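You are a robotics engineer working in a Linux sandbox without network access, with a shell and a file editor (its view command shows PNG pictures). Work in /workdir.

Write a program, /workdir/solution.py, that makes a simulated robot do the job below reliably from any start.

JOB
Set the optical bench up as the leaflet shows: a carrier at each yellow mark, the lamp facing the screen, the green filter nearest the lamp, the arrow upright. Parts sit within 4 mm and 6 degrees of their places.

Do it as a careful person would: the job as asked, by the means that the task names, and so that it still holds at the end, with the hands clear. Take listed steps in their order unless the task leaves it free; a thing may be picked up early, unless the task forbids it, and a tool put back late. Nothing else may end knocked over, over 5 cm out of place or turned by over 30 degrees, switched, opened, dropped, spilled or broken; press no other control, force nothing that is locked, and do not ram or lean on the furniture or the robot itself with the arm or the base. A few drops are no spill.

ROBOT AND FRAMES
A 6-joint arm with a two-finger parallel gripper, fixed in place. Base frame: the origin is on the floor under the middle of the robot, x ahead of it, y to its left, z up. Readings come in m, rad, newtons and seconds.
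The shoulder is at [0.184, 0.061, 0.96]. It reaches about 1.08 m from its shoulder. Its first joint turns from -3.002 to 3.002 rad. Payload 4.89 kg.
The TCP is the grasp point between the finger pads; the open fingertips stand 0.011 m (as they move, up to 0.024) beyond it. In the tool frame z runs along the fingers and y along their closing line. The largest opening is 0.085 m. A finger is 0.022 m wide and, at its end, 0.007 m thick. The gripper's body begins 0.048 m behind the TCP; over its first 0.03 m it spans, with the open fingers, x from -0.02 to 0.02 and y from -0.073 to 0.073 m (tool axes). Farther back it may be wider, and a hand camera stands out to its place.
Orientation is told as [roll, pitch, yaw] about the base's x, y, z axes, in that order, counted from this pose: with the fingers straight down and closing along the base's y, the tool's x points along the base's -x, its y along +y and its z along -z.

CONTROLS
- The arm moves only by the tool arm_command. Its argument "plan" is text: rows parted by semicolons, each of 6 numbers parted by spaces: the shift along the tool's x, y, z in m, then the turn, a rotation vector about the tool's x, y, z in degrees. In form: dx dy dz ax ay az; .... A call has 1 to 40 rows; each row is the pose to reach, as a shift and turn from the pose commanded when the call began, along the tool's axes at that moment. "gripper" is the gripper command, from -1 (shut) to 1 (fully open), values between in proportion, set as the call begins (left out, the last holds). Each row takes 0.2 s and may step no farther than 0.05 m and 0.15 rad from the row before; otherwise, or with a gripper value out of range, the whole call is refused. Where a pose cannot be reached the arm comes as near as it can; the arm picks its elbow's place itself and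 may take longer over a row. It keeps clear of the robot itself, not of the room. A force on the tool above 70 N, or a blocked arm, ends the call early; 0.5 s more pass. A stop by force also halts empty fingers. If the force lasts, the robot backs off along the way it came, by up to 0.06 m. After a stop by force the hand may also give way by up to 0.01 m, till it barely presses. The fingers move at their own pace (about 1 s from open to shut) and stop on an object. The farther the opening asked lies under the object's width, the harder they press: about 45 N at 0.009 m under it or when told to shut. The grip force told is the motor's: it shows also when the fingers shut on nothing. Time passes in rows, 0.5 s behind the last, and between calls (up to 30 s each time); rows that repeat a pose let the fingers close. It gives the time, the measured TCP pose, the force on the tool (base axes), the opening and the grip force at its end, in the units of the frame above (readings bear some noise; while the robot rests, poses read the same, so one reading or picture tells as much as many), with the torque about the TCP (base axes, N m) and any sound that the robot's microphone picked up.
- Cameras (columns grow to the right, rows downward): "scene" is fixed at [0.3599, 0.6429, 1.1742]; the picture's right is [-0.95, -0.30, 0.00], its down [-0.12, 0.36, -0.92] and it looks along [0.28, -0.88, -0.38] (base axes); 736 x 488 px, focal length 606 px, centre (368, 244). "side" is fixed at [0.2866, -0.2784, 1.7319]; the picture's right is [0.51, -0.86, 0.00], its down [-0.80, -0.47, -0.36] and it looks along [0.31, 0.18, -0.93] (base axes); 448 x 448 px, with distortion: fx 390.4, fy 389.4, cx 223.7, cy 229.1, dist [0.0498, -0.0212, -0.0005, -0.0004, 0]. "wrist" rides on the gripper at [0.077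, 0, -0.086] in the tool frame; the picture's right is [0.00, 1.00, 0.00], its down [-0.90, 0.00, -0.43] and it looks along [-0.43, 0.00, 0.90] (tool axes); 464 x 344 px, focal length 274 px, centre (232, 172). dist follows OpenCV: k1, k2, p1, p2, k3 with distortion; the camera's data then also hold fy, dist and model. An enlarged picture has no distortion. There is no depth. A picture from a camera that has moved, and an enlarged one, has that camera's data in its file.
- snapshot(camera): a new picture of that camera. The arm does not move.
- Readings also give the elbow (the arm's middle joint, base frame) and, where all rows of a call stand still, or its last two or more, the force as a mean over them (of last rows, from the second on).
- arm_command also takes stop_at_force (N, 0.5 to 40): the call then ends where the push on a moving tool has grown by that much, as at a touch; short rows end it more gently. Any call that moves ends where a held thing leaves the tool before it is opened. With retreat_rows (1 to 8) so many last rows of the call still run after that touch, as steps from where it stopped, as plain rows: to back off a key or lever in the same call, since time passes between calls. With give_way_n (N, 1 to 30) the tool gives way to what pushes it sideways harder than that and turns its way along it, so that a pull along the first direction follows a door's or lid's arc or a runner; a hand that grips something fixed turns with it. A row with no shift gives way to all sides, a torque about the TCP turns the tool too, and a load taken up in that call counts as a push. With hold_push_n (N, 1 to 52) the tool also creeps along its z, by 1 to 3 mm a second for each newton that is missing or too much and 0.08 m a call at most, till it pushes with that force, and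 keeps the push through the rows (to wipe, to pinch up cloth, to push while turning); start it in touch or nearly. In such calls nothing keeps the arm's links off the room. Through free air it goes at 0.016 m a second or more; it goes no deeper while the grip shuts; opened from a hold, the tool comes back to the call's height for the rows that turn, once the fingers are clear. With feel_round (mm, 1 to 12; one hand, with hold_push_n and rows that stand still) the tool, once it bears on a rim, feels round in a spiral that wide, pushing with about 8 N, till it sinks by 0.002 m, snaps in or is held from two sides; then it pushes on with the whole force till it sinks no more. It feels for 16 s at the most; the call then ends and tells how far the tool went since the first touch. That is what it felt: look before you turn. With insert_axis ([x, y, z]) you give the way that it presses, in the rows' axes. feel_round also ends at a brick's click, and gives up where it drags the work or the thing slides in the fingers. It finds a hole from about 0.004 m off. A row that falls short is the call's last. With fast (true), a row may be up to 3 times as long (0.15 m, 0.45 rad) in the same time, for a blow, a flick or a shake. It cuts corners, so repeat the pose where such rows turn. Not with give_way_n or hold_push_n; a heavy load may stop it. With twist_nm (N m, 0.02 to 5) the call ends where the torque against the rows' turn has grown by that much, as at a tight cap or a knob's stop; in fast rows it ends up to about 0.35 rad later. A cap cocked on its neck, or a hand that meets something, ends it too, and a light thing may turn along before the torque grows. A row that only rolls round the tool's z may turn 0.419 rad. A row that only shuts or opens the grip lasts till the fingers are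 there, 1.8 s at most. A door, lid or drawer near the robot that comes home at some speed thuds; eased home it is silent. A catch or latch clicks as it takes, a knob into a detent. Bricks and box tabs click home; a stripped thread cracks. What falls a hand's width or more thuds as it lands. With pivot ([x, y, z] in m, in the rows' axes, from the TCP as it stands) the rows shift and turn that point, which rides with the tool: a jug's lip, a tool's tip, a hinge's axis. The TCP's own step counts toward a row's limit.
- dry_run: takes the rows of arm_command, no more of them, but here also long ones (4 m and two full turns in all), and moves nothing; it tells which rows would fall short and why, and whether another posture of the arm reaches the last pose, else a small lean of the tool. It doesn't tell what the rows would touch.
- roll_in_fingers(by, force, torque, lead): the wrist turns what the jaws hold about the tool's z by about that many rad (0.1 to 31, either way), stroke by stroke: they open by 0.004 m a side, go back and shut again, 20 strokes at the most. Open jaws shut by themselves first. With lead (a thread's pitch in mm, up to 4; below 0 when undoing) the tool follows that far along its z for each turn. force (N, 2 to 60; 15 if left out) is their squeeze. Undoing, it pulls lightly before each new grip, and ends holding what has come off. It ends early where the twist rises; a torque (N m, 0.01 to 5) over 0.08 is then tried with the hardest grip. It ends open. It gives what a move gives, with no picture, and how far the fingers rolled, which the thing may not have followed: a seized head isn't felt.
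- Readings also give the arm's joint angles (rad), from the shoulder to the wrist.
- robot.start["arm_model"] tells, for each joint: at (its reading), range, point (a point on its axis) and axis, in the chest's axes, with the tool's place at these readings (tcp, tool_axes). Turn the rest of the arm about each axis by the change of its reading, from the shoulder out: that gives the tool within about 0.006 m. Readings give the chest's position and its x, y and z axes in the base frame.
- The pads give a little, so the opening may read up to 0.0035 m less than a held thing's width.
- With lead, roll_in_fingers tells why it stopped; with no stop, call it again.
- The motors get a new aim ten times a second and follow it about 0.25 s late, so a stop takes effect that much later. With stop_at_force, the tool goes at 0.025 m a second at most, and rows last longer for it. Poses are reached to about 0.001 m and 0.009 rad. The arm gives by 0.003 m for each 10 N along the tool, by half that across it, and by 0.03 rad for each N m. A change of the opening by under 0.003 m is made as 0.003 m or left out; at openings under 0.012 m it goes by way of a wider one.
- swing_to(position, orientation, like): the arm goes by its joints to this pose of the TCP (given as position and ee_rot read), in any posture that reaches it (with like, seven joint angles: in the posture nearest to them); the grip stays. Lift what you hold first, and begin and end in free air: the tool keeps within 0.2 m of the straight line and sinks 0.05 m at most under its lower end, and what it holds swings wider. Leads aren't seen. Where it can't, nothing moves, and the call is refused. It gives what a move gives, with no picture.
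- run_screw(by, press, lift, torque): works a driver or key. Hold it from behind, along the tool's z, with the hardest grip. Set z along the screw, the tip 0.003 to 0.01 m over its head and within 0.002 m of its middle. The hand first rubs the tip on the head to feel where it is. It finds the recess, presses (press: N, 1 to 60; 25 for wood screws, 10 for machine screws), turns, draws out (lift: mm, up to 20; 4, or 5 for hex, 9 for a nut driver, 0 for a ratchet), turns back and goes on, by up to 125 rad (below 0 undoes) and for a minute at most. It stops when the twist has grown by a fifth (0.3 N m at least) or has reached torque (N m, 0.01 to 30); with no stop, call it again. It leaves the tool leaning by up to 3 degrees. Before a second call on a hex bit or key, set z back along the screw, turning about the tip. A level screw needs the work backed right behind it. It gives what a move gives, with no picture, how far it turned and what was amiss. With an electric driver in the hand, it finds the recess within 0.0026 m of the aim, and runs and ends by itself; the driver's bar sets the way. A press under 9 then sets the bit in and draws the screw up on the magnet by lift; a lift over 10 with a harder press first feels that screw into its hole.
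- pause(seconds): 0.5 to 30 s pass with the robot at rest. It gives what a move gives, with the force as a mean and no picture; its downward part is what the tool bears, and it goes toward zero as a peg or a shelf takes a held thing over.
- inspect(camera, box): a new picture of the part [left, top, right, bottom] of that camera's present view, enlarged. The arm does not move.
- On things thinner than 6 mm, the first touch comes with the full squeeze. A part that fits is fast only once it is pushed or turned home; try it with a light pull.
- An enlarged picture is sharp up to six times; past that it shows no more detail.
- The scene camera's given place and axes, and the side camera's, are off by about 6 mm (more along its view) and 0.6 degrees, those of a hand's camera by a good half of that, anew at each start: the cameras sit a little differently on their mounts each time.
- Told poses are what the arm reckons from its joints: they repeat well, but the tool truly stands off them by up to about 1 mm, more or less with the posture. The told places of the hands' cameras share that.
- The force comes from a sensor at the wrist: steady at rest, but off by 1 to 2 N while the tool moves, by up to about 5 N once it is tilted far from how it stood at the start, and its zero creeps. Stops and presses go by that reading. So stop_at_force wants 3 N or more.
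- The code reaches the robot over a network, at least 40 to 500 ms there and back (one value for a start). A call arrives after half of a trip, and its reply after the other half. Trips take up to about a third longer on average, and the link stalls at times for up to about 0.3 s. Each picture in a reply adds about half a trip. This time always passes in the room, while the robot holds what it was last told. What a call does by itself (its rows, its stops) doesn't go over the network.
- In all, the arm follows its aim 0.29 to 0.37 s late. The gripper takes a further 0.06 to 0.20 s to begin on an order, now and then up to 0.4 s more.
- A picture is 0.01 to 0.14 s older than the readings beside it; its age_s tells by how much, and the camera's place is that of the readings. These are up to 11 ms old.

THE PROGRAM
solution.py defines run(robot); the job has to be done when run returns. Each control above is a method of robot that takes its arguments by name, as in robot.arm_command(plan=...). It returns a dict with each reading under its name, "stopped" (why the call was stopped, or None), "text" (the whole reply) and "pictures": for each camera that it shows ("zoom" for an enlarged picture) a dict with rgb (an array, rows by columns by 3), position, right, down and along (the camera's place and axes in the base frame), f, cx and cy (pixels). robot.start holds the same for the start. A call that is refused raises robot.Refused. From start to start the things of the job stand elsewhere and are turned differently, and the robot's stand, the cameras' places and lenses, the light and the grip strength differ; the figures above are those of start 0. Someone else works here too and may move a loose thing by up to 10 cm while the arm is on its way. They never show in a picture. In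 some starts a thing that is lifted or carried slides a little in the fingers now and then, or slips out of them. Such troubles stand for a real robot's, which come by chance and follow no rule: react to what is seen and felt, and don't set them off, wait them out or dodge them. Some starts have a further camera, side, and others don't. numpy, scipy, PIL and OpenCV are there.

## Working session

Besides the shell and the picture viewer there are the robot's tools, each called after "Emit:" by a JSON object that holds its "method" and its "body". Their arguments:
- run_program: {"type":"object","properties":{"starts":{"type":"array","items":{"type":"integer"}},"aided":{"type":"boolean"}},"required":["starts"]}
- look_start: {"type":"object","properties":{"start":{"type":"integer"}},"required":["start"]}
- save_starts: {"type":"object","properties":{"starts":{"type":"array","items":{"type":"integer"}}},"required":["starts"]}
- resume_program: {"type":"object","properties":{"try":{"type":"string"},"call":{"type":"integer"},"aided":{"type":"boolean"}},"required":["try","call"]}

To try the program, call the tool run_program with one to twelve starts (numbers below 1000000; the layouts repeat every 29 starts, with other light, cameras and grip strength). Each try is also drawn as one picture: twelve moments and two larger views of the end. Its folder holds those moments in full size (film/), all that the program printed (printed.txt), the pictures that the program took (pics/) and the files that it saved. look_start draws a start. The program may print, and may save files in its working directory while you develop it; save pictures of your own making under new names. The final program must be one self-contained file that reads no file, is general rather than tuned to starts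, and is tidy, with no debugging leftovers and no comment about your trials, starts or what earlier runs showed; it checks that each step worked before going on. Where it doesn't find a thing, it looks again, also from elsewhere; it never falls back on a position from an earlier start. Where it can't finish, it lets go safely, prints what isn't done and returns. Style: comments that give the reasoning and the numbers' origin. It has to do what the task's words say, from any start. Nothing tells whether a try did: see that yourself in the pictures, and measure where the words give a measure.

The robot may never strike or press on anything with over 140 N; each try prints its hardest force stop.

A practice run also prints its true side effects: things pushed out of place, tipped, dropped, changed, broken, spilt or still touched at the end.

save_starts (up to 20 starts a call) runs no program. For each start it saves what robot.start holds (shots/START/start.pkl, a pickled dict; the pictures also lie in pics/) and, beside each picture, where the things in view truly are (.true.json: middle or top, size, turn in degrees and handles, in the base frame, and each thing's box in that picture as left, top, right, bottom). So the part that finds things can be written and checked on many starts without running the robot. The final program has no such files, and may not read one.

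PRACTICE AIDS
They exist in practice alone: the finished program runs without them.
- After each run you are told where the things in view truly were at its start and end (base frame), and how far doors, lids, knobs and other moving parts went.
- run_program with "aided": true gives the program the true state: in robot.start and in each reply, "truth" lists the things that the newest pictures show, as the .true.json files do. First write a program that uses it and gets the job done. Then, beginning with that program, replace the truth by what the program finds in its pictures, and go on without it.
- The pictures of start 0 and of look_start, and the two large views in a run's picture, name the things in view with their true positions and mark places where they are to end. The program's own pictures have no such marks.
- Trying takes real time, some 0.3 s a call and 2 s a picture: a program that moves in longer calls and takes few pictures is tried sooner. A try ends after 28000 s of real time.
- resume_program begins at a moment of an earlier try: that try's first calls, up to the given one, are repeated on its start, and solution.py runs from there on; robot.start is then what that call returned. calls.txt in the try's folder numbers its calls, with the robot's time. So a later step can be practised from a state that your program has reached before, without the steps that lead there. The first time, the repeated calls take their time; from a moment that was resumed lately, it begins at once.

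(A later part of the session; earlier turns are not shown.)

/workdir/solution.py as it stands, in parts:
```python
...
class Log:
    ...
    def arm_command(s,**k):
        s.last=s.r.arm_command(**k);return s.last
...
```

Emit:
{"method": "run_program", "body": {"starts": [0]}}

```text
start 0: the program crashed; ended at 144 s after 102 calls; force stops 0; side effects: none; picture: runs/007_start0/film.png
truly, at the start (base frame, m): bench rail middle [0.686, -0.149, 0.757], turned -90.0 degrees; rail carrier middle [0.525, -0.127, 0.762], turned 75.0 degrees; rail carrier middle [0.56, -0.24, 0.762], turned 59.0 degrees; rail carrier middle [0.515, -0.306, 0.762], turned -92.0 degrees; rail carrier middle [0.572, -0.379, 0.762], turned -99.0 degrees; rail carrier middle [0.587, -0.51, 0.762], turned -163.0 degrees; single frame middle [0.805, 0.152, 0.784], turned -90.0 degrees; bench lamp middle [0.879, -0.007, 0.756], turned 12.0 degrees; mounted lens middle [0.805, -0.03, 0.791], turned -90.0 degrees; wide frame middle [0.524, 0.104, 0.784], turned -89.0 degrees; double frame middle [0.646, 0.174, 0.754], turned 21.0 degrees; arrow target middle [0.845, -0.188, 0.771], turned -95.0 degrees; picture screen middle [0.836, -0.283, 0.773], turned -95.0 degrees; aperture plate middle [0.828, -0.377, 0.771], turned -95.0 degrees; colour filter middle [0.822, -0.457, 0.771], turned -95.0 degrees; post holder middle [0.525, 0.048, 0.752], turned -89.0 degrees
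truly, at the end (base frame, m): bench rail middle [0.686, -0.149, 0.757], turned -90.0 degrees; rail carrier middle [0.525, -0.127, 0.762], turned 75.0 degrees; rail carrier middle [0.56, -0.24, 0.762], turned 59.0 degrees; rail carrier middle [0.515, -0.306, 0.762], turned -92.0 degrees; rail carrier middle [0.572, -0.379, 0.762], turned -99.0 degrees; rail carrier middle [0.587, -0.51, 0.762], turned -163.0 degrees; single frame middle [0.805, 0.152, 0.784], turned -90.0 degrees; bench lamp middle [0.879, -0.007, 0.756], turned 12.0 degrees; mounted lens middle [0.805, -0.03, 0.791], turned -90.0 degrees; wide frame middle [0.524, 0.104, 0.784], turned -89.0 degrees; double frame middle [0.646, 0.174, 0.754], turned 21.0 degrees; arrow target middle [0.845, -0.188, 0.771], turned -95.0 degrees; picture screen middle [0.836, -0.283, 0.773], turned -95.0 degrees; aperture plate middle [0.828, -0.377, 0.771], turned -95.0 degrees; colour filter middle [0.822, -0.457, 0.771], turned -95.0 degrees
z of: [2.967, -3.142]
chest position: [-0.0001, -0.0, 0.9602]
chest axes: [[1.0, -0.0001, 0.0], [0.0001, 1.0, 0.0], [0.0, 0.0, 1.0]]
t: 141.9
position: [-0.0396, -0.7017, 1.4303]
ee_rot: [0.916, -1.402, -2.644]
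contact_force: [-1.0, -1.9, 0.0]
ft_torque: [0.03, -0.01, 0.01]
finger_gap: 0.0853
finger_force: 0.0
joint angles: [-1.998, 0.11, 0.0, 1.529, 3.103, 1.295, 0.106]
elbow: [0.047, -0.0449, 1.3819]
out of reach, approached as far as the arm can: row 1 (row 1: the arm would meet the robot's body; short by 0.018 m and 0.0 rad)
joints allow a turn about the tool's z of: [2.793, -3.142]
chest position: [-0.0001, -0.0, 0.9602]
chest axes: [[1.0, 0.0, 0.0], [0.0, 1.0, 0.0], [0.0, 0.0, 1.0]]
t: 143.4
position: [-0.0396, -0.7018, 1.4302]
ee_rot: [0.916, -1.402, -2.644]
contact_force: [-0.9, -1.6, -0.3]
ft_torque: [-0.02, -0.01, 0.02]
finger_gap: 0.0853
finger_force: 0.1
joint angles: [-1.998, 0.11, 0.0, 1.529, 3.103, 1.295, 0.106]
elbow: [0.047, -0.0449, 1.3819]
out of reach, approached as far as the arm can: row 1 (row 1: the arm would meet the robot's body; short by 0.035 m and 0.0 rad)
joints allow a turn about the tool's z of: [2.793, -3.142]
chest position: [-0.0001, -0.0, 0.9602]
chest axes: [[1.0, 0.0, 0.0], [0.0, 1.0, 0.0], [0.0, 0.0, 1.0]]
Traceback (most recent call last):
  File "solution.py", line 83, in run
    see('leaflet',[1.0,-0.11,0.85],0.45,[(0,60),(-30,60),(30,60)],0.4)
    ~~~^^^^^^^^^^^^^^^^^^^^^^^^^^^^^^^^^^^^^^^^^^^^^^^^^^^^^^^^^^^^^^^
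  File "solution.py", line 67, in see
    zoom(robot,int(size/2/dist*274))
    ~~~~^^^^^^^^^^^^^^^^^^^^^^^^^^^^
  File "solution.py", line 41, in zoom
    return robot.inspect(camera='wrist',box=[u-half*464/344,v-half,u+half*464/344,v+half])
           ~~~~~~~~~~~~~^^^^^^^^^^^^^^^^^^^^^^^^^^^^^^^^^^^^^^^^^^^^^^^^^^^^^^^^^^^^^^^^^^
  File "solution.py", line 54, in inspect
    r=s.r.inspect(**k);s.items.append(dict(tag=s.tag,pic=r['pictures']['zoom'],last={k:v for k,v in s.last.items() if k!='pictures'},own={k:v for k,v in r.items() if k!='pictures'}));return r
Refused: -34 is not a number from 0 to 344
```

```bash
cd /workdir; grep -n -E "^(skip|out of|position|stopp|joint angles)" runs/007_start0/printed.txt | head -24 | cut -c1-200; head -30 runs/007_start0/printed.txt | cut -c1-200
```

```text
2:position: [0.5194, -0.3325, 0.9307]
8:joint angles: [-0.904, 0.478, 0.0, 1.473, 1.504, 1.482, -3.061]
10:out of reach, approached as far as the arm can: row 8 (row 8: joint 6 at its end (1 is at the shoulder); short by 0.006 m and 0.122 rad)
15:position: [0.5234, -0.3403, 0.978]
21:joint angles: [-0.908, 0.461, 0.0, 1.374, 1.388, 1.484, -3.063]
23:out of reach, approached as far as the arm can: row 3 (row 3: joint 6 at its end (1 is at the shoulder); short by 0.003 m and 0.122 rad)
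28:position: [0.4842, -0.2888, 0.9762]
34:joint angles: [-0.981, -0.009, 0.0, 2.1, 2.265, 1.33, -2.243]
40:position: [0.4912, -0.2644, 0.9698]
46:joint angles: [-0.621, 0.056, 0.0, 2.251, 2.784, 1.986, 1.133]
52:position: [0.4712, -0.6893, 1.0777]
58:joint angles: [-1.316, 0.574, 0.0, 1.112, 1.927, 1.187, 1.276]
64:position: [0.5728, -0.6289, 1.0753]
70:joint angles: [-0.859, 0.738, 0.0, 0.93, 1.871, 2.278, 1.785]
76:position: [0.5552, -0.6359, 1.14]
82:joint angles: [-0.902, 1.058, 0.0, 0.047, 1.031, 2.183, 2.206]
84:out of reach, approached as far as the arm can: row 6 (row 6: joint 3 at its end (1 is at the shoulder); short by 0.006 m and 0.087 rad)
89:position: [0.547, -0.6292, 1.1608]
95:joint angles: [-0.906, 1.042, 0.0, 0.021, 0.995, 2.183, 2.201]
97:out of reach, approached as far as the arm can: row 1 (row 1: joint 3 at its end (1 is at the shoulder); short by 0.012 m and 0.0 rad)
102:position: [0.5464, -0.6244, 1.1716]
108:joint angles: [-0.904, 1.018, 0.0, 0.038, 0.998, 2.18, 2.204]
110:out of reach, approached as far as the arm can: row 1 (row 1: joint 3 at its end (1 is at the shoulder); short by 0.013 m and 0.0 rad)
115:position: [0.5468, -0.6219, 1.1752]
t: 14.3
position: [0.5194, -0.3325, 0.9307]
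ee_rot: [-0.051, -0.452, 2.148]
contact_force: [0.1, -0.3, 0.9]
ft_torque: [-0.02, -0.01, 0.0]
finger_gap: 0.0853
finger_force: 0.0
joint angles: [-0.904, 0.478, 0.0, 1.473, 1.504, 1.482, -3.061]
elbow: [0.1868, -0.1499, 1.337]
out of reach, approached as far as the arm can: row 8 (row 8: joint 6 at its end (1 is at the shoulder); short by 0.006 m and 0.122 rad)
joints allow a turn about the tool's z of: [6.109, 0.0]
chest position: [-0.0001, -0.0, 0.9602]
chest axes: [[1.0, 0.0001, 0.0], [-0.0001, 1.0, 0.0], [0.0, 0.0, 1.0]]
t: 16.2
position: [0.5234, -0.3403, 0.978]
ee_rot: [-0.051, -0.452, 2.147]
contact_force: [0.3, 0.4, 0.8]
ft_torque: [-0.11, 0.02, 0.02]
finger_gap: 0.0853
finger_force: 0.1
joint angles: [-0.908, 0.461, 0.0, 1.374, 1.388, 1.484, -3.063]
elbow: [0.182, -0.1451, 1.3408]
out of reach, approached as far as the arm can: row 3 (row 3: joint 6 at its end (1 is at the shoulder); short by 0.003 m and 0.122 rad)
joints allow a turn about the tool's z of: [6.109, 0.0]
chest position: [-0.0001, -0.0, 0.9602]
chest axes: [[1.0, 0.0, 0.0], [0.0, 1.0, 0.0], [0.0, 0.0, 1.0]]
t: 20.1
position: [0.4842, -0.2888, 0.9762]
ee_rot: [-0.288, -0.075, 1.295]
contact_force: [-0.5, 0.4, 0.4]
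```

```bash
mkdir -p /workdir/src; cd /workdir; cat > src/a_base.py <<'E'
import itertools

import cv2
import numpy as np
from scipy.spatial import ConvexHull
from scipy.spatial.transform import Rotation

MM = 0.001
X, Y, Z = np.eye(3)
# The tool's axes at ee_rot = 0: fingers straight down, closing along the base's y.
DOWN = np.diag([-1.0, 1.0, -1.0])


# ---------------------------------------------------------------- poses (4 x 4 matrices)

def pose(R=None, p=(0, 0, 0)):
    T = np.eye(4)
    if R is not None:
        T[:3, :3] = R
    T[:3, 3] = p
    return T


def inv(T):
    return pose(T[:3, :3].T, -T[:3, :3].T @ T[:3, 3])


def apply(T, points):
    return points @ T[:3, :3].T + T[:3, 3]


def shifted(T, by):
    """T moved by a vector given in the base frame."""
    return pose(T[:3, :3], T[:3, 3] + by)


def turn(axis, degrees):
    return Rotation.from_rotvec(np.radians(degrees) * np.asarray(axis, float)).as_matrix()


def rotvec(R):
    return Rotation.from_matrix(R).as_rotvec()


def angle(A, B):
    """Degrees between the orientations of two poses."""
    return np.degrees(np.arccos(np.clip((np.sum(A[:3, :3] * B[:3, :3]) - 1) / 2, -1, 1)))


def distance(A, B):
    return np.linalg.norm(A[:3, 3] - B[:3, 3])


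def unit(v):
    return v / np.maximum(np.linalg.norm(v, axis=-1, keepdims=True), 1e-12)


def twist(v):
    """The pose of a six-vector: shift, then rotation vector."""
    return pose(Rotation.from_rotvec(v[3:]).as_matrix(), v[:3])


def untwist(T):
    return np.r_[T[:3, 3], rotvec(T[:3, :3])]


def line(A, B, step, step_degrees=7.0):
    """Evenly spaced poses on the straight way from A (left out) to B."""
    n = int(max(1, np.ceil(distance(A, B) / step - 1e-6), np.ceil(angle(A, B) / step_degrees)))
    whole = untwist(inv(A) @ B)
    return [A @ twist(whole * i / n) for i in range(1, n + 1)]

E
cat > src/d_kin.py <<'E'

# ---------------------------------------------------------------- the arm's kinematics

class Kinematics:
    """Closed-form model of the arm (three parallel joints and an offset wrist), with its
    lengths taken from arm_model. Only the posture of the start is used: elbow up."""

    def __init__(self, start):
        model = start["arm_model"]
        real = [i for i, axis in enumerate(model["axis"]) if any(axis)]
        point = np.array(model["point"])[real] + start["chest position"]
        across = np.array(model["axis"][real[1]])
        self.real = real
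        self.limits = np.array(model["range"])[real]
        self.base = point[0]
        self.offsets = (point[1:5] - point[0]) @ across
        flat = point - np.outer((point - point[0]) @ across, across)
        self.upper = np.linalg.norm(flat[2] - flat[1])
        self.fore = np.linalg.norm(flat[3] - flat[2])
        self.link = abs((point[5] - point[4]) @ model["axis"][real[4]])
        tcp = np.array(model["tcp"]) + start["chest position"]
        self.hand = (tcp - point[4]) @ model["axis"][real[5]]

    def _plane(self, q1):
        return np.array([np.cos(q1), np.sin(q1), 0]), np.array([-np.sin(q1), np.cos(q1), 0])

    def forward(self, q):
        """The tool's pose, and the elbow and the three corners of the wrist."""
        out, across = self._plane(q[0])
        pitch = q[1] + q[2] - q[3]
        elbow = self.base + self.upper * (np.sin(q[1]) * out + np.cos(q[1]) * Z)
        first = elbow + self.fore * (np.sin(q[1] + q[2]) * out + np.cos(q[1] + q[2]) * Z)
        second = first + self.offsets[3] * across
        link = np.cos(pitch) * out - np.sin(pitch) * Z
        third = second + self.link * link
        z = (-np.cos(pitch) * Z - np.sin(pitch) * out) * np.sin(q[4]) + across * np.cos(q[4])
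        x = -link * np.cos(q[5]) - np.cross(z, link) * np.sin(q[5])
        tool = pose(np.column_stack([x, np.cross(z, x), z]), third + self.hand * z)
        return tool, np.array([elbow, first, second, third])

    def inverse(self, T, spare=0.008):
        """Joint angles for a tool pose, or None. It keeps `spare` metres from full stretch,
        0.06 rad from the joints' ends and 20 degrees from the wrist's singular line."""
        x, z = T[:3, 0], T[:3, 2]
        wrist = T[:3, 3] - self.hand * z - self.base
        radius = np.hypot(wrist[0], wrist[1])
        if radius < 2 * self.offsets[3]:
            return None
        q1 = np.arctan2(wrist[1], wrist[0]) - np.arcsin(self.offsets[3] / radius)
        out, across = self._plane(q1)
        if abs(z @ across) > np.cos(np.radians(20)):
            return None
        pitch = np.arctan2(-z @ out, -z[2])
        a = wrist @ out - self.link * np.cos(pitch)
        b = wrist[2] + self.link * np.sin(pitch)
        span = np.hypot(a, b)
        if not 0.25 < span < self.upper + self.fore - spare:
            return None
        q3 = np.arccos((span**2 - self.upper**2 - self.fore**2) / (2 * self.upper * self.fore))
        q2 = np.arctan2(a, b) - np.arctan2(self.fore * np.sin(q3),
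                                           self.upper + self.fore * np.cos(q3))
        link = np.cos(pitch) * out - np.sin(pitch) * Z
        q6 = np.arctan2(-x @ np.cross(z, link), -x @ link)
        q = np.array([q1, q2, q3, q2 + q3 - pitch, np.arccos(z @ across), q6])
        inside = (q > self.limits[:, 0] + 0.06) & (q < self.limits[:, 1] - 0.06)
        return q if inside.all() else None

E
cat > src/x_explore.py <<'E'
import pickle
CAM_P=np.array([0.077,0,-0.086]); CAM_R=np.array([[0,1,0],[-0.9031,0,-0.4294],[-0.4294,0,0.9031]]).T
def look_pose(target,dist,yaw,tilt,v=120):
    off=np.degrees(np.arctan((v-172)/274.4))
    R=turn(Z,yaw)@turn(Y,-(tilt-25.43-off))@DOWN
    ray=unit(R@CAM_R@np.array([0,(v-172)/274.4,1]))
    return pose(R,np.array(target)-ray*dist-R@CAM_P)
class XArm:
    def __init__(s,robot):
        s.r=robot;s.k=Kinematics(robot.start);s.take(robot.start);s.items=[];s.tag=''
    def take(s,r):
        s.last=r;s.T=pose(Rotation.from_euler('xyz',r['ee_rot']).as_matrix()@DOWN,r['position']);s.q=np.array(r['joint angles'])[s.k.real]
    def rows(s,P,**kw):
        while P:
            c,P=P[:40],P[40:];I=inv(s.T)
            txt=';'.join(' '.join('%.5f'%v for v in untwist(I@T)*[1,1,1,57.29578,57.29578,57.29578]) for T in c)
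            r=s.r.arm_command(plan=txt,**kw);s.take(r)
            if r['stopped'] or 'out of reach' in r['text']: print(r['text']);return r
        return r
    def up(s,T,h):
        U=shifted(T,[0,0,max(0,h-T[2,3])])
        while s.k.inverse(U) is None: U=shifted(U,-0.01*unit(np.r_[U[:2,3]-[0.06,0],0]))
        return U
    def go(s,T,h=0.93):
        A=s.up(s.T,h);B=s.up(T,h);qa,qb=s.k.inverse(A),s.k.inverse(B)
        P=line(s.T,A,0.04)
        n=int(np.abs(qb-qa).sum()/0.01)+1;prev=A
        for i in range(1,n+1):
            Q=s.k.forward(qa+(qb-qa)*i/n)[0]
            if distance(prev,Q)>0.035 or angle(prev,Q)>7: P.append(Q);prev=Q
        P+=line(prev,B,0.04)+line(B,T,0.04)+[T]
        return s.rows(P)
    def zoom(s,half,v=120,u=232):
        bx=[max(0,u-half*464/344),max(0,v-half),min(464,u+half*464/344),min(344,v+half)]
        return s.inspect(bx)
    def inspect(s,bx,cam='wrist'):
        r=s.r.inspect(camera=cam,box=bx);s.items.append(dict(tag=s.tag,pic=r['pictures']['zoom'],last={k:v for k,v in s.last.items() if k!='pictures'},own={k:v for k,v in r.items() if k!='pictures'}));return r
    def see(s,tag,t,size,views,dist=0.2):
        s.tag=tag
        for yaw,tilt in views:
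            T=look_pose(t,dist,yaw,tilt)
            if s.k.inverse(T) is None: print('skip',tag,yaw,tilt);continue
            s.go(T); print(tag,yaw,tilt,np.round(untwist(inv(T)@s.T)*1000,1))
            s.zoom(int(size/2/dist*274))
    def save(s): pickle.dump(s.items,open('log.pkl','wb'))
E
cat src/a_base.py src/d_kin.py src/x_explore.py > solution.py
python3 - <<'E'
import pickle,numpy as np
exec(open('/workdir/solution.py').read())
for s in range(0,29,7):
    d=pickle.load(open(f'/workdir/shots/{s}/start.pkl','rb'));a=XArm(type('R',(),{'start':d}))
    print(np.round(untwist(inv(a.k.forward(a.q)[0])@a.T)*1000,1),np.round(a.k.inverse(a.T)-a.q,3),np.round([a.k.upper,a.k.fore,a.k.link,a.k.hand],4),a.k.offsets.round(4))
E
cat >> solution.py <<'E'
def run(robot):
    a=XArm(robot);see=a.see
    see('carrier',[0.515,-0.306,0.762],0.07,[(0,0),(0,45),(90,60),(115,30),(-90,60),(-160,30),(45,35)],0.21)
    see('rail',[0.686,0.05,0.757],0.14,[(0,0),(0,55),(-90,60),(90,40),(150,30)],0.22)
    see('rail',[0.686,-0.15,0.757],0.2,[(0,10),(-90,40)],0.24)
    see('rail',[0.686,-0.35,0.757],0.14,[(0,0),(0,40),(90,60)],0.22)
    see('double',[0.646,0.174,0.754],0.1,[(21,0),(21,45),(111,60),(-69,45)],0.22)
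    see('holderA',[0.805,0.06,0.76],0.2,[(0,15),(-60,45)],0.3)
    see('single',[0.805,0.152,0.79],0.09,[(0,5),(0,55),(-70,40),(70,40)],0.22)
    see('lens',[0.805,-0.03,0.80],0.09,[(0,10),(0,55),(-60,35),(60,45)],0.22)
    see('lamp',[0.879,-0.007,0.76],0.1,[(0,18),(-55,40),(55,40),(80,50)],0.25)
    see('wide',[0.524,0.104,0.79],0.1,[(0,0),(0,55),(80,40),(-60,40)],0.22)
    see('holderB',[0.525,0.048,0.76],0.16,[(0,10),(50,45)],0.25)
    see('arrow',[0.845,-0.188,0.775],0.08,[(0,20),(0,55),(-60,45)],0.22)
    see('screen',[0.836,-0.283,0.775],0.09,[(0,55),(-60,45)],0.22)
    see('aperture',[0.828,-0.377,0.775],0.08,[(0,55),(-60,45)],0.22)
    see('filter',[0.822,-0.457,0.775],0.08,[(0,55),(-60,45)],0.22)
    see('leaflet',[1.0,-0.11,0.85],0.6,[(0,60),(-30,60),(30,60)],0.45)
    a.tag='fingers'
    a.go(pose(DOWN,[0.68,0.36,0.82]))
    for g in [1,0.5,0,-0.5,-0.9,-1]:
        r=a.rows([a.T]*4,gripper=g);print(g,r['finger_gap'],r['finger_force'])
        a.inspect([0,0,464,344])
    a.save()
E
```

```text
[-0.4  0.6  0.3 -0.1 -0.2 -2. ] [ 0.002 -0.     0.001  0.001 -0.    -0.   ] [0.425 0.392 0.1   0.242] [0.138 0.007 0.007 0.134]
[ 0.3  0.4 -0.3 -0.2 -0.  -0. ] [ 0.001 -0.001  0.    -0.001 -0.     0.001] [0.425  0.3919 0.1    0.242 ] [0.138 0.007 0.007 0.134]
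[-0.2 -0.6  0.2 -0.2  1.  -0. ] [-0.001  0.001 -0.    -0.001 -0.    -0.001] [0.425 0.392 0.1   0.242] [0.138 0.007 0.007 0.134]
[-0.1 -0.4 -0.9 -1.4 -1.4  0. ] [-0.001 -0.002  0.001  0.001 -0.    -0.001] [0.425  0.392  0.0999 0.2421] [0.138 0.007 0.007 0.134]
[-0.3  0.1 -0.4 -0.5 -0.9  0. ] [-0.    -0.    -0.001  0.    -0.    -0.   ] [0.425  0.3919 0.1    0.2421] [0.1379 0.007  0.007  0.134 ]
```

Emit:
{"method": "run_program", "body": {"starts": [0]}}

```text
start 0: the program ran to its end; ended at 261 s after 117 calls; force stops 0; side effects: none; picture: runs/008_start0/film.png
truly, at the start (base frame, m): bench rail middle [0.686, -0.149, 0.757], turned -90.0 degrees; rail carrier middle [0.525, -0.127, 0.762], turned 75.0 degrees; rail carrier middle [0.56, -0.24, 0.762], turned 59.0 degrees; rail carrier middle [0.515, -0.306, 0.762], turned -92.0 degrees; rail carrier middle [0.572, -0.379, 0.762], turned -99.0 degrees; rail carrier middle [0.587, -0.51, 0.762], turned -163.0 degrees; single frame middle [0.805, 0.152, 0.784], turned -90.0 degrees; bench lamp middle [0.879, -0.007, 0.756], turned 12.0 degrees; mounted lens middle [0.805, -0.03, 0.791], turned -90.0 degrees; wide frame middle [0.524, 0.104, 0.784], turned -89.0 degrees; double frame middle [0.646, 0.174, 0.754], turned 21.0 degrees; arrow target middle [0.845, -0.188, 0.771], turned -95.0 degrees; picture screen middle [0.836, -0.283, 0.773], turned -95.0 degrees; aperture plate middle [0.828, -0.377, 0.771], turned -95.0 degrees; colour filter middle [0.822, -0.457, 0.771], turned -95.0 degrees; post holder middle [0.525, 0.048, 0.752], turned -89.0 degrees
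truly, at the end (base frame, m): bench rail middle [0.686, -0.149, 0.757], turned -90.0 degrees; rail carrier middle [0.525, -0.127, 0.762], turned 75.0 degrees; rail carrier middle [0.56, -0.24, 0.762], turned 59.0 degrees; rail carrier middle [0.515, -0.306, 0.762], turned -92.0 degrees; rail carrier middle [0.572, -0.379, 0.762], turned -99.0 degrees; rail carrier middle [0.587, -0.51, 0.762], turned -163.0 degrees; single frame middle [0.805, 0.152, 0.784], turned -90.0 degrees; bench lamp middle [0.879, -0.007, 0.756], turned 12.0 degrees; mounted lens middle [0.805, -0.03, 0.791], turned -90.0 degrees; wide frame middle [0.524, 0.104, 0.784], turned -89.0 degrees; double frame middle [0.646, 0.174, 0.754], turned 21.0 degrees; arrow target middle [0.845, -0.188, 0.771], turned -95.0 degrees; picture screen middle [0.836, -0.283, 0.773], turned -95.0 degrees; aperture plate middle [0.828, -0.377, 0.771], turned -95.0 degrees; colour filter middle [0.822, -0.457, 0.771], turned -95.0 degrees; post holder middle [0.805, 0.06, 0.752], turned -90.0 degrees
carrier 0 0 [ 0.4 -0.4 -0.3  2.5  0.4 -1.9]
carrier 0 45 [-0.3  0.3  0.4  0.5 -0.2  7.8]
carrier 90 60 [-0.2  0.3  0.2 -2.3  1.6 -2.3]
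carrier 115 30 [-0.1 -0.2  0.2 -0.2 -2.   3. ]
carrier -90 60 [-0.4  0.1  0.4  0.9 -0.4 -4.1]
carrier -160 30 [-0.9 -0.7  0.2 -2.9  7.  -3.4]
carrier 45 35 [-0.6 -0.4  0.4  3.2  3.3  3.2]
rail 0 0 [ 0.7 -0.1 -0.6 -3.2  1.5 -2.9]
rail 0 55 [-0.1  0.3 -1.3  0.6 -1.6  3. ]
rail -90 60 [ 0.8 -0.1  0.8  0.2 -1.4 -4.8]
rail 90 40 [-0.3  0.1  0.1  3.6  0.6  3.4]
rail 150 30 [ 0.7  0.4  0.1 -1.8  3.  -6.8]
rail 0 10 [ 0.6  0.2 -0.6  1.7  3.   4. ]
rail -90 40 [ 0.5 -0.2 -0.2  0.8  3.6 -2.5]
rail 0 0 [ 0.3 -0.5 -0.4  1.   0.5  3.9]
rail 0 40 [ 0.1  0.1  0.1 -1.1 -5.4  1.8]
rail 90 60 [ 0.5 -0.2  0.3 -2.3 -1.4 -2.3]
double 21 0 [-0.3 -0.2  1.1  1.1  2.4  3.4]
double 21 45 [ 0.5 -0.2 -0.3 -1.8  1.8 -6.5]
double 111 60 [ 0.2  0.1  0.   3.6 -1.4  6.5]
double -69 45 [ 0.3  0.1  0.  -5.1  3.8 -0.2]
holderA 0 15 [ 0.6 -0.1 -0.7  5.   0.2 -0. ]
holderA -60 45 [-0.   0.7 -0.4  2.9 -0.2  1.6]
single 0 5 [ 0.1  0.1 -0.4 -1.2 -0.3 -4.9]
single 0 55 [ 0.6  0.4 -0.4  0.1 -1.6 -2.3]
single -70 40 [-0.4  1.   0.5 -2.6  3.6  3. ]
single 70 40 [ 0.4  0.8 -0.4  0.9  1.6  6.1]
lens 0 10 [-1.1  0.7 -0.4  3.2 -2.  -2. ]
lens 0 55 [-0.1  0.3 -0.2 -5.2  3.4 -3.8]
lens -60 35 [-0.5 -0.5  0.4 -3.1 -1.7 -0.2]
lens 60 45 [ 0.6 -0.2 -0.   3.6 -0.2  6.2]
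lamp 0 18 [-0.1  0.9  0.4 -0.1  1.6 -2. ]
lamp -55 40 [-0.7 -0.1 -0.7 -2.8  1.6 -1.7]
lamp 55 40 [ 0.3  0.6  0.2  5.   1.6 -0.1]
lamp 80 50 [ 0.4  0.3  0.4  0.6 -1.9  5.1]
wide 0 0 [ 0.9 -1.4 -0.6  0.8  1.4 -2.9]
skip wide 0 55
wide 80 40 [-0.4 -0.6 -0.4 -0.7 -1.4 -1.6]
wide -60 40 [ 0.9 -0.3  0.4 -0.1 -1.4 -0.2]
holderB 0 10 [-0.5 -0.9 -0.1  3.8 -0.   2. ]
holderB 50 45 [-0.2  0.1  0.1 -2.7 -0.2 -1.2]
arrow 0 20 [ 0.8 -0.4  0.1 -2.1 -0.5 -1. ]
arrow 0 55 [-0.1  0.2  0.3  0.7  0.4 -1.5]
arrow -60 45 [-0.  -0.4 -0.5  1.4 -0.2  7.6]
screen 0 55 [-0.8 -0.6  0.4 -0.5 -1.6 -5.3]
screen -60 45 [-0.1  0.1  0.5  0.4  5.8  4.2]
aperture 0 55 [-1.   0.3 -0.2 -0.6  3.4 -3.1]
aperture -60 45 [ 0.3 -0.5  0.3  1.4 -3.2 -2.8]
filter 0 55 [ 0.2  0.1  0.2 -1.4 -0.6  3. ]
filter -60 45 [ 0.   0.  -0.3 -5.1 -0.2 -0.2]
leaflet 0 60 [-0.5  0.5  1.4  3.4  4.6  1.4]
leaflet -30 60 [ 0.2  0.4 -0.  -2.6 -2.4  2.4]
leaflet 30 60 [-0.  -0.5 -0.5  4.1 -0.4  1.1]
1 0.0853 0.1
0.5 0.0644 0.0
0 0.0423 0.1
-0.5 0.0212 0.2
-0.9 0.0043 0.0
-1 0.0 36.3
```

```bash
cd /workdir; cat > dv.py <<'E'
import pickle,numpy as np,cv2
def sheet(ims,out='/tmp/a.png',cols=3,sc=1.0,labels=None):
    ims=[cv2.resize(i,None,fx=sc,fy=sc,interpolation=cv2.INTER_AREA if sc<1 else cv2.INTER_CUBIC) if sc!=1 else i for i in ims]
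    h=max(i.shape[0] for i in ims);w=max(i.shape[1] for i in ims);rows=-(-len(ims)//cols)
    M=np.zeros((rows*h,cols*w,3),np.uint8)
    for k,i in enumerate(ims):
        M[k//cols*h:k//cols*h+i.shape[0],k%cols*w:k%cols*w+i.shape[1]]=i
        if labels: cv2.putText(M,str(labels[k]),(k%cols*w+3,k//cols*h+14),0,0.45,(0,255,255),1)
    cv2.imwrite(out,M[:,:,::-1])
E
python3 - <<'E'
from dv import *
exec(open('src/a_base.py').read())
L=pickle.load(open('runs/008_start0/log.pkl','rb'))
print([(i,l['tag']) for i,l in enumerate(L)])
print(L[0]['own'])
o=[]
for l in L:
    p=l['pic'];R=Rotation.from_euler('xyz',l['last']['ee_rot']).as_matrix()@DOWN
    C=pose(np.array([p['right'],p['down'],p['along']]).T,p['position']);o.append(untwist(inv(pose(R,l['last']['position']))@C))
o=np.array(o);print(o.mean(0),o.std(0))
idx=[31,32,34,35,37,41,42,43,45,47,49,52,54,56,57]
sheet([L[i]['pic']['rgb'] for i in idx],cols=4,sc=0.85,labels=idx)
E
```

```text
[(0, 'carrier'), (1, 'carrier'), (2, 'carrier'), (3, 'carrier'), (4, 'carrier'), (5, 'carrier'), (6, 'carrier'), (7, 'rail'), (8, 'rail'), (9, 'rail'), (10, 'rail'), (11, 'rail'), (12, 'rail'), (13, 'rail'), (14, 'rail'), (15, 'rail'), (16, 'rail'), (17, 'double'), (18, 'double'), (19, 'double'), (20, 'double'), (21, 'holderA'), (22, 'holderA'), (23, 'single'), (24, 'single'), (25, 'single'), (26, 'single'), (27, 'lens'), (28, 'lens'), (29, 'lens'), (30, 'lens'), (31, 'lamp'), (32, 'lamp'), (33, 'lamp'), (34, 'lamp'), (35, 'wide'), (36, 'wide'), (37, 'wide'), (38, 'holderB'), (39, 'holderB'), (40, 'arrow'), (41, 'arrow'), (42, 'arrow'), (43, 'screen'), (44, 'screen'), (45, 'aperture'), (46, 'aperture'), (47, 'filter'), (48, 'filter'), (49, 'leaflet'), (50, 'leaflet'), (51, 'leaflet'), (52, 'fingers'), (53, 'fingers'), (54, 'fingers'), (55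, 'fingers'), (56, 'fingers'), (57, 'fingers')]
{'stopped': None, 'text': '3.82 times; it has an f, cx and cy of its own', '3.82 times; it has an f, cx and cy of its own': ''}
[ 7.60845175e-02  1.84437369e-04 -8.63751259e-02 -3.48733316e-01
 -3.47808727e-01  1.54128666e+00] [0.00045263 0.00068077 0.00035589 0.0007899  0.00101362 0.00090699]
```

View /tmp/a.png

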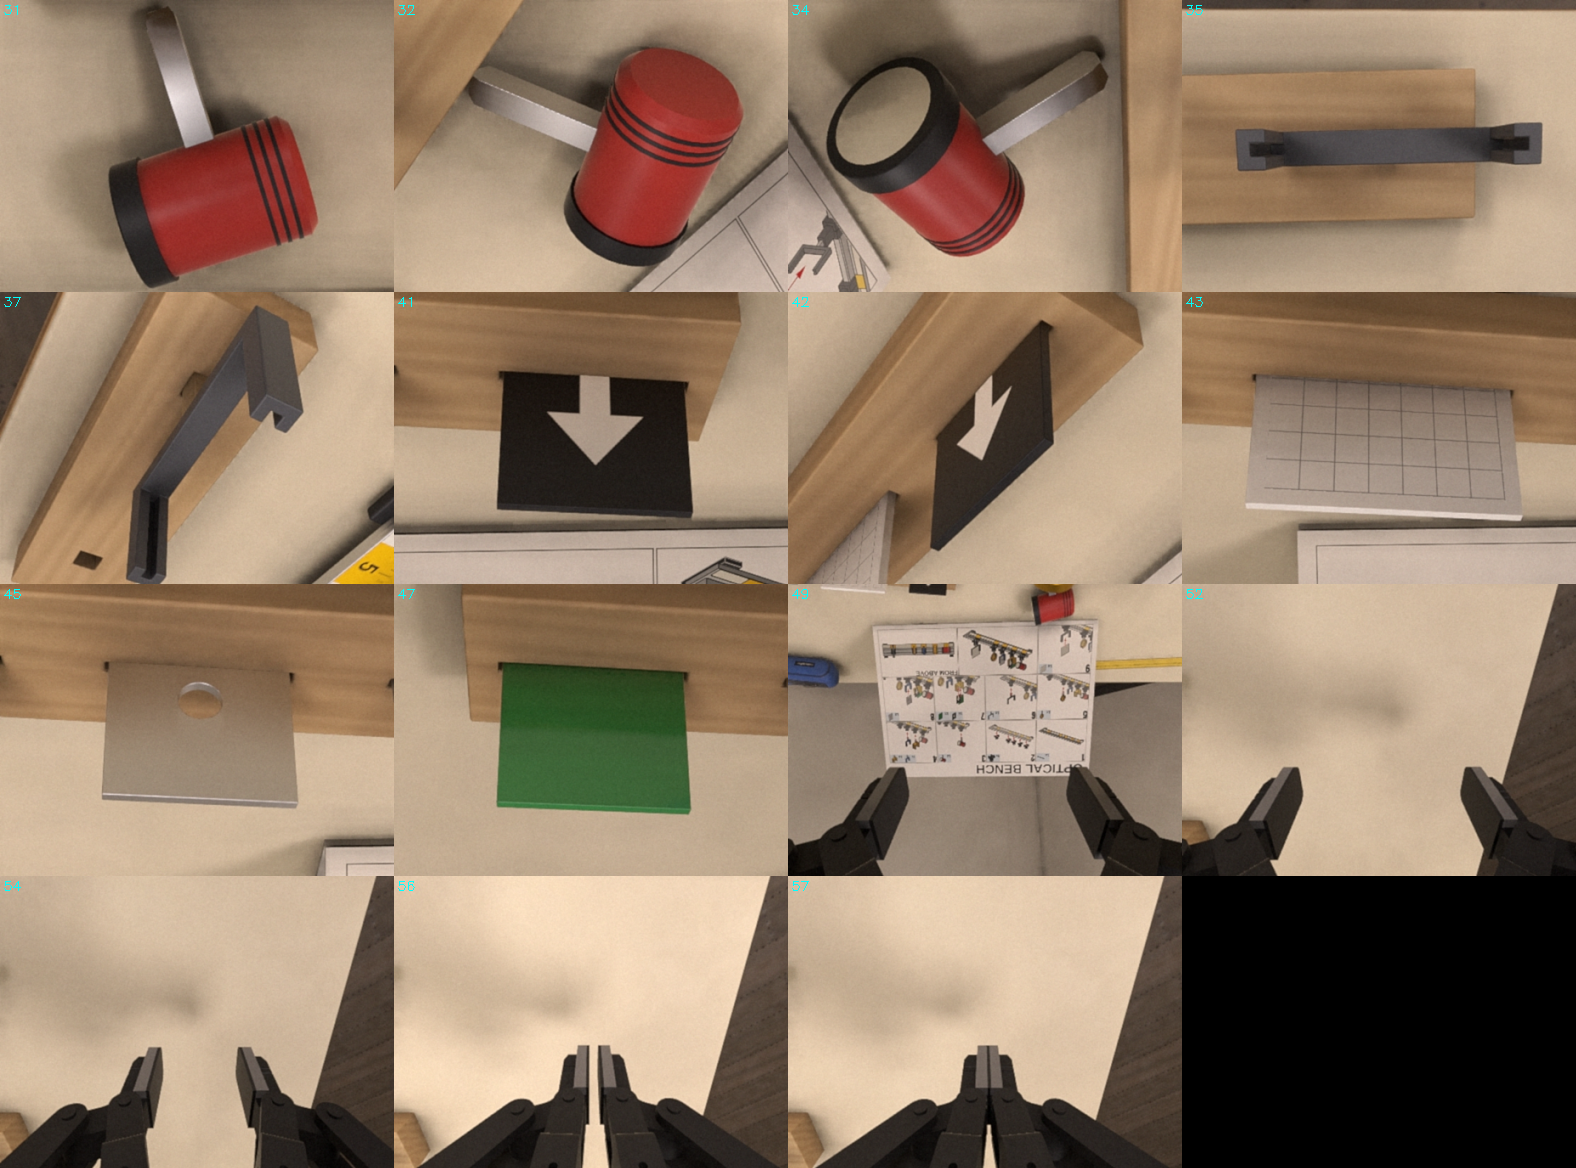

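```bash
cd /workdir; python3 - <<'E'
from dv import *
exec(open('src/a_base.py').read());exec(open('src/d_kin.py').read())
np.set_printoptions(suppress=True,linewidth=150)
L=pickle.load(open('runs/008_start0/log.pkl','rb'))
k=Kinematics(pickle.load(open('shots/0/start.pkl','rb')))
for i in list(range(0,12))+[17,18,19,20]+list(range(52,58)):
    l=L[i];p=l['pic'];R=Rotation.from_euler('xyz',l['last']['ee_rot']).as_matrix()@DOWN
    C=pose(np.array([p['right'],p['down'],p['along']]).T,p['position']);T=pose(R,l['last']['position'])
    F=k.forward(np.array(l['last']['joint angles'])[k.real])[0]
    d=C[:3,3]-apply(T,np.array([0.0761,0,-0.0864]))
    print(i,l['last']['position'],p['position'],np.round(d*1000,1),np.round(R.T@d*1000,1),np.round((F[:3,3]-T[:3,3])*1000,1),l['last']['ee_rot'])
E
```

```text
0 [0.5674, -0.3064, 0.8697] [ 0.516 -0.306  0.973] [0.2 0.3 0.4] [-0.1  0.3 -0.4] [-0.  -0.5  0.6] [-0.002, 0.257, 0.002]
1 [0.4768, -0.3057, 0.8749] [ 0.3679 -0.3046  0.911 ] [ 0.4  0.5 -0.1] [-0.3  0.5  0.3] [-0.5 -0.4  0.2] [0.004, -0.529, -0.009]
2 [0.5147, -0.3723, 0.8612] [ 0.5162 -0.487   0.8678] [ 1.1  0.2 -0.3] [ 0.  -1.1  0.4] [-0.4 -0.9  0.8] [0.0, -0.789, 1.574]
3 [0.5185, -0.3131, 0.8811] [ 0.5602 -0.4008  0.9443] [ 1.2 -0.3  0.1] [ 0.7 -0.9 -0.3] [ 0.2 -0.8  0.9] [0.001, -0.269, 2.004]
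4 [0.5151, -0.24, 0.8613] [ 0.5157 -0.1244  0.868 ] [0.8 0.7 0.1] [ 0.4  0.8 -0.5] [0.  0.6 0. ] [-0.005, -0.791, -1.565]
5 [0.5215, -0.3029, 0.8813] [ 0.6129 -0.2689  0.9454] [1.6 0.8 0.2] [ 1.7 -0.2 -0.6] [-0.1  0.7 -0.5] [0.002, -0.26, -2.789]
6 [0.5028, -0.3188, 0.8799] [ 0.4314 -0.3901  0.9349] [ 0.5 -0.1  0. ] [-0.3 -0.4  0.1] [-0.3 -0.8  0.6] [-0.002, -0.351, 0.782]
7 [0.7381, 0.0499, 0.875] [0.6868 0.0496 0.9781] [0.2 0.2 0.1] [-0.2  0.2 -0.2] [-0.1  0.3  0. ] [0.004, 0.258, 0.003]
8 [0.6194, 0.0503, 0.8685] [0.5062 0.0512 0.8845] [ 0.7  0.6 -0.5] [-0.3  0.6  0.9] [-0.1  0.4 -0.2] [0.002, -0.705, -0.004]
9 [0.6859, 0.1252, 0.8601] [0.6863 0.2408 0.8662] [ 0.7  0.7 -0.4] [ 0.8  0.8 -0.2] [-0.2  0.6 -0.1] [-0.005, -0.792, -1.564]
10 [0.6859, 0.0153, 0.8807] [ 0.6865 -0.0906  0.9262] [ 1.2 -0.2 -0.2] [ 0.2 -1.2  0.1] [-0.1 -0.   0.1] [-0.002, -0.441, 1.567]
11 [0.6976, 0.0428, 0.8846] [ 0.7827 -0.0042  0.9484] [1.6 0.4 0.3] [ 1.1 -1.2 -0.6] [ 0.2 -0.3  1.1] [0.0, -0.264, 2.625]
17 [0.6952, 0.1927, 0.8701] [0.6475 0.1744 0.9737] [ 0.4 -0.2  0.6] [-0.2 -0.3 -0.7] [ 0.  -0.1  0.9] [-0.002, 0.259, 0.363]
18 [0.6029, 0.1572, 0.8742] [0.5018 0.1179 0.9106] [ 0.6  0.4 -0. ] [-0.7  0.2  0.4] [ 0.1 -0.2 -0.5] [-0.002, -0.527, 0.374]
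19 [0.6729, 0.1036, 0.8581] [ 0.715  -0.0034  0.8643] [ 1.7  0.6 -0.3] [ 0.2 -1.8  0.2] [-0.1  0.2 -0.5] [0.003, -0.792, 1.928]
20 [0.6296, 0.2169, 0.874] [0.5908 0.3194 0.9105] [ 0.7  0.8 -0.1] [ 0.4  1.  -0.1] [-0.  -0.2  0.1] [0.005, -0.525, -1.204]
52 [0.6762, 0.3599, 0.8202] [0.6008 0.3603 0.9071] [0.3 0.2 0.1] [-0.3  0.2 -0.1] [ 0.6 -0.1  0.1] [-0.004, 0.005, 0.002]
53 [0.6762, 0.3599, 0.8202] [0.6008 0.3603 0.9071] [0.3 0.2 0.1] [-0.3  0.2 -0.1] [ 0.6 -0.1  0.1] [-0.004, 0.005, 0.002]
54 [0.6762, 0.3599, 0.8202] [0.6008 0.3604 0.9071] [0.3 0.3 0.1] [-0.3  0.3 -0.1] [ 0.6 -0.1  0.1] [-0.004, 0.005, 0.002]
55 [0.6762, 0.3599, 0.8202] [0.6008 0.3604 0.9071] [0.3 0.3 0.1] [-0.3  0.3 -0.1] [ 0.6 -0.1  0.1] [-0.004, 0.005, 0.002]
56 [0.6762, 0.3599, 0.8202] [0.6008 0.3603 0.9071] [0.3 0.2 0.1] [-0.3  0.2 -0.1] [ 0.6 -0.1  0.1] [-0.004, 0.005, 0.002]
57 [0.6762, 0.3599, 0.8202] [0.6008 0.3603 0.9071] [0.3 0.2 0.1] [-0.3  0.2 -0.1] [ 0.6 -0.1  0.1] [-0.004, 0.005, 0.002]
```

```bash
cd /workdir; python3 - <<'E'
from dv import *
exec(open('src/a_base.py').read());exec(open('src/d_kin.py').read())
np.set_printoptions(suppress=True,linewidth=150)
L=pickle.load(open('runs/008_start0/log.pkl','rb'))[:53]
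CAM_R=np.array([[0,1,0],[-0.9031,0,-0.4294],[-0.4294,0,0.9031]]).T
A=[];b=[];P=[]
for l in L:
    p=l['pic'];C=np.array([p['right'],p['down'],p['along']]).T;R=C@CAM_R.T
    A.append(np.c_[np.eye(3),R]);b.append(p['position']-l['last']['position']);P.append(l['last']['position'])
A=np.vstack(A);b=np.concatenate(b)
x=np.linalg.lstsq(A,b,rcond=None)[0];r=(b-A@x).reshape(-1,3)*1000
print(x*1000,r.std(0));print(np.round(np.c_[r,P][:24],2))
E
```

```text
[  0.94124437   0.42397249   0.61615914  76.79220596   0.06408869 -86.00968473] [0.16836033 0.15654452 0.16519371]
[[ 0.06 -0.09 -0.02  0.57 -0.31  0.87]
 [-0.13  0.03  0.01  0.48 -0.31  0.87]
 [ 0.11  0.02 -0.06  0.51 -0.37  0.86]
 [-0.08 -0.24  0.09  0.52 -0.31  0.88]
 [ 0.    0.03  0.19  0.52 -0.24  0.86]
 [ 0.03  0.07  0.28  0.52 -0.3   0.88]
 [-0.2  -0.06  0.03  0.5  -0.32  0.88]
 [ 0.12 -0.17 -0.24  0.74  0.05  0.88]
 [ 0.09  0.26 -0.34  0.62  0.05  0.87]
 [-0.12  0.01 -0.07  0.69  0.13  0.86]
 [ 0.04 -0.11  0.01  0.69  0.02  0.88]
 [ 0.07  0.12  0.23  0.7   0.04  0.88]
 [-0.16  0.   -0.09  0.71 -0.15  0.9 ]
 [ 0.26 -0.19  0.38  0.69 -0.1   0.9 ]
 [-0.18 -0.12  0.06  0.74 -0.35  0.87]
 [-0.13  0.1   0.18  0.65 -0.35  0.88]
 [-0.09 -0.16  0.01  0.69 -0.43  0.86]
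 [ 0.2  -0.22  0.19  0.7   0.19  0.87]
 [ 0.05  0.16 -0.01  0.6   0.16  0.87]
 [ 0.46  0.31 -0.19  0.67  0.1   0.86]
 [ 0.1   0.   -0.02  0.63  0.22  0.87]
 [-0.19  0.09 -0.11  0.8   0.06  0.96]
 [ 0.13  0.14 -0.02  0.75  0.15  0.94]
 [-0.05  0.04 -0.23  0.85  0.15  0.91]]
```

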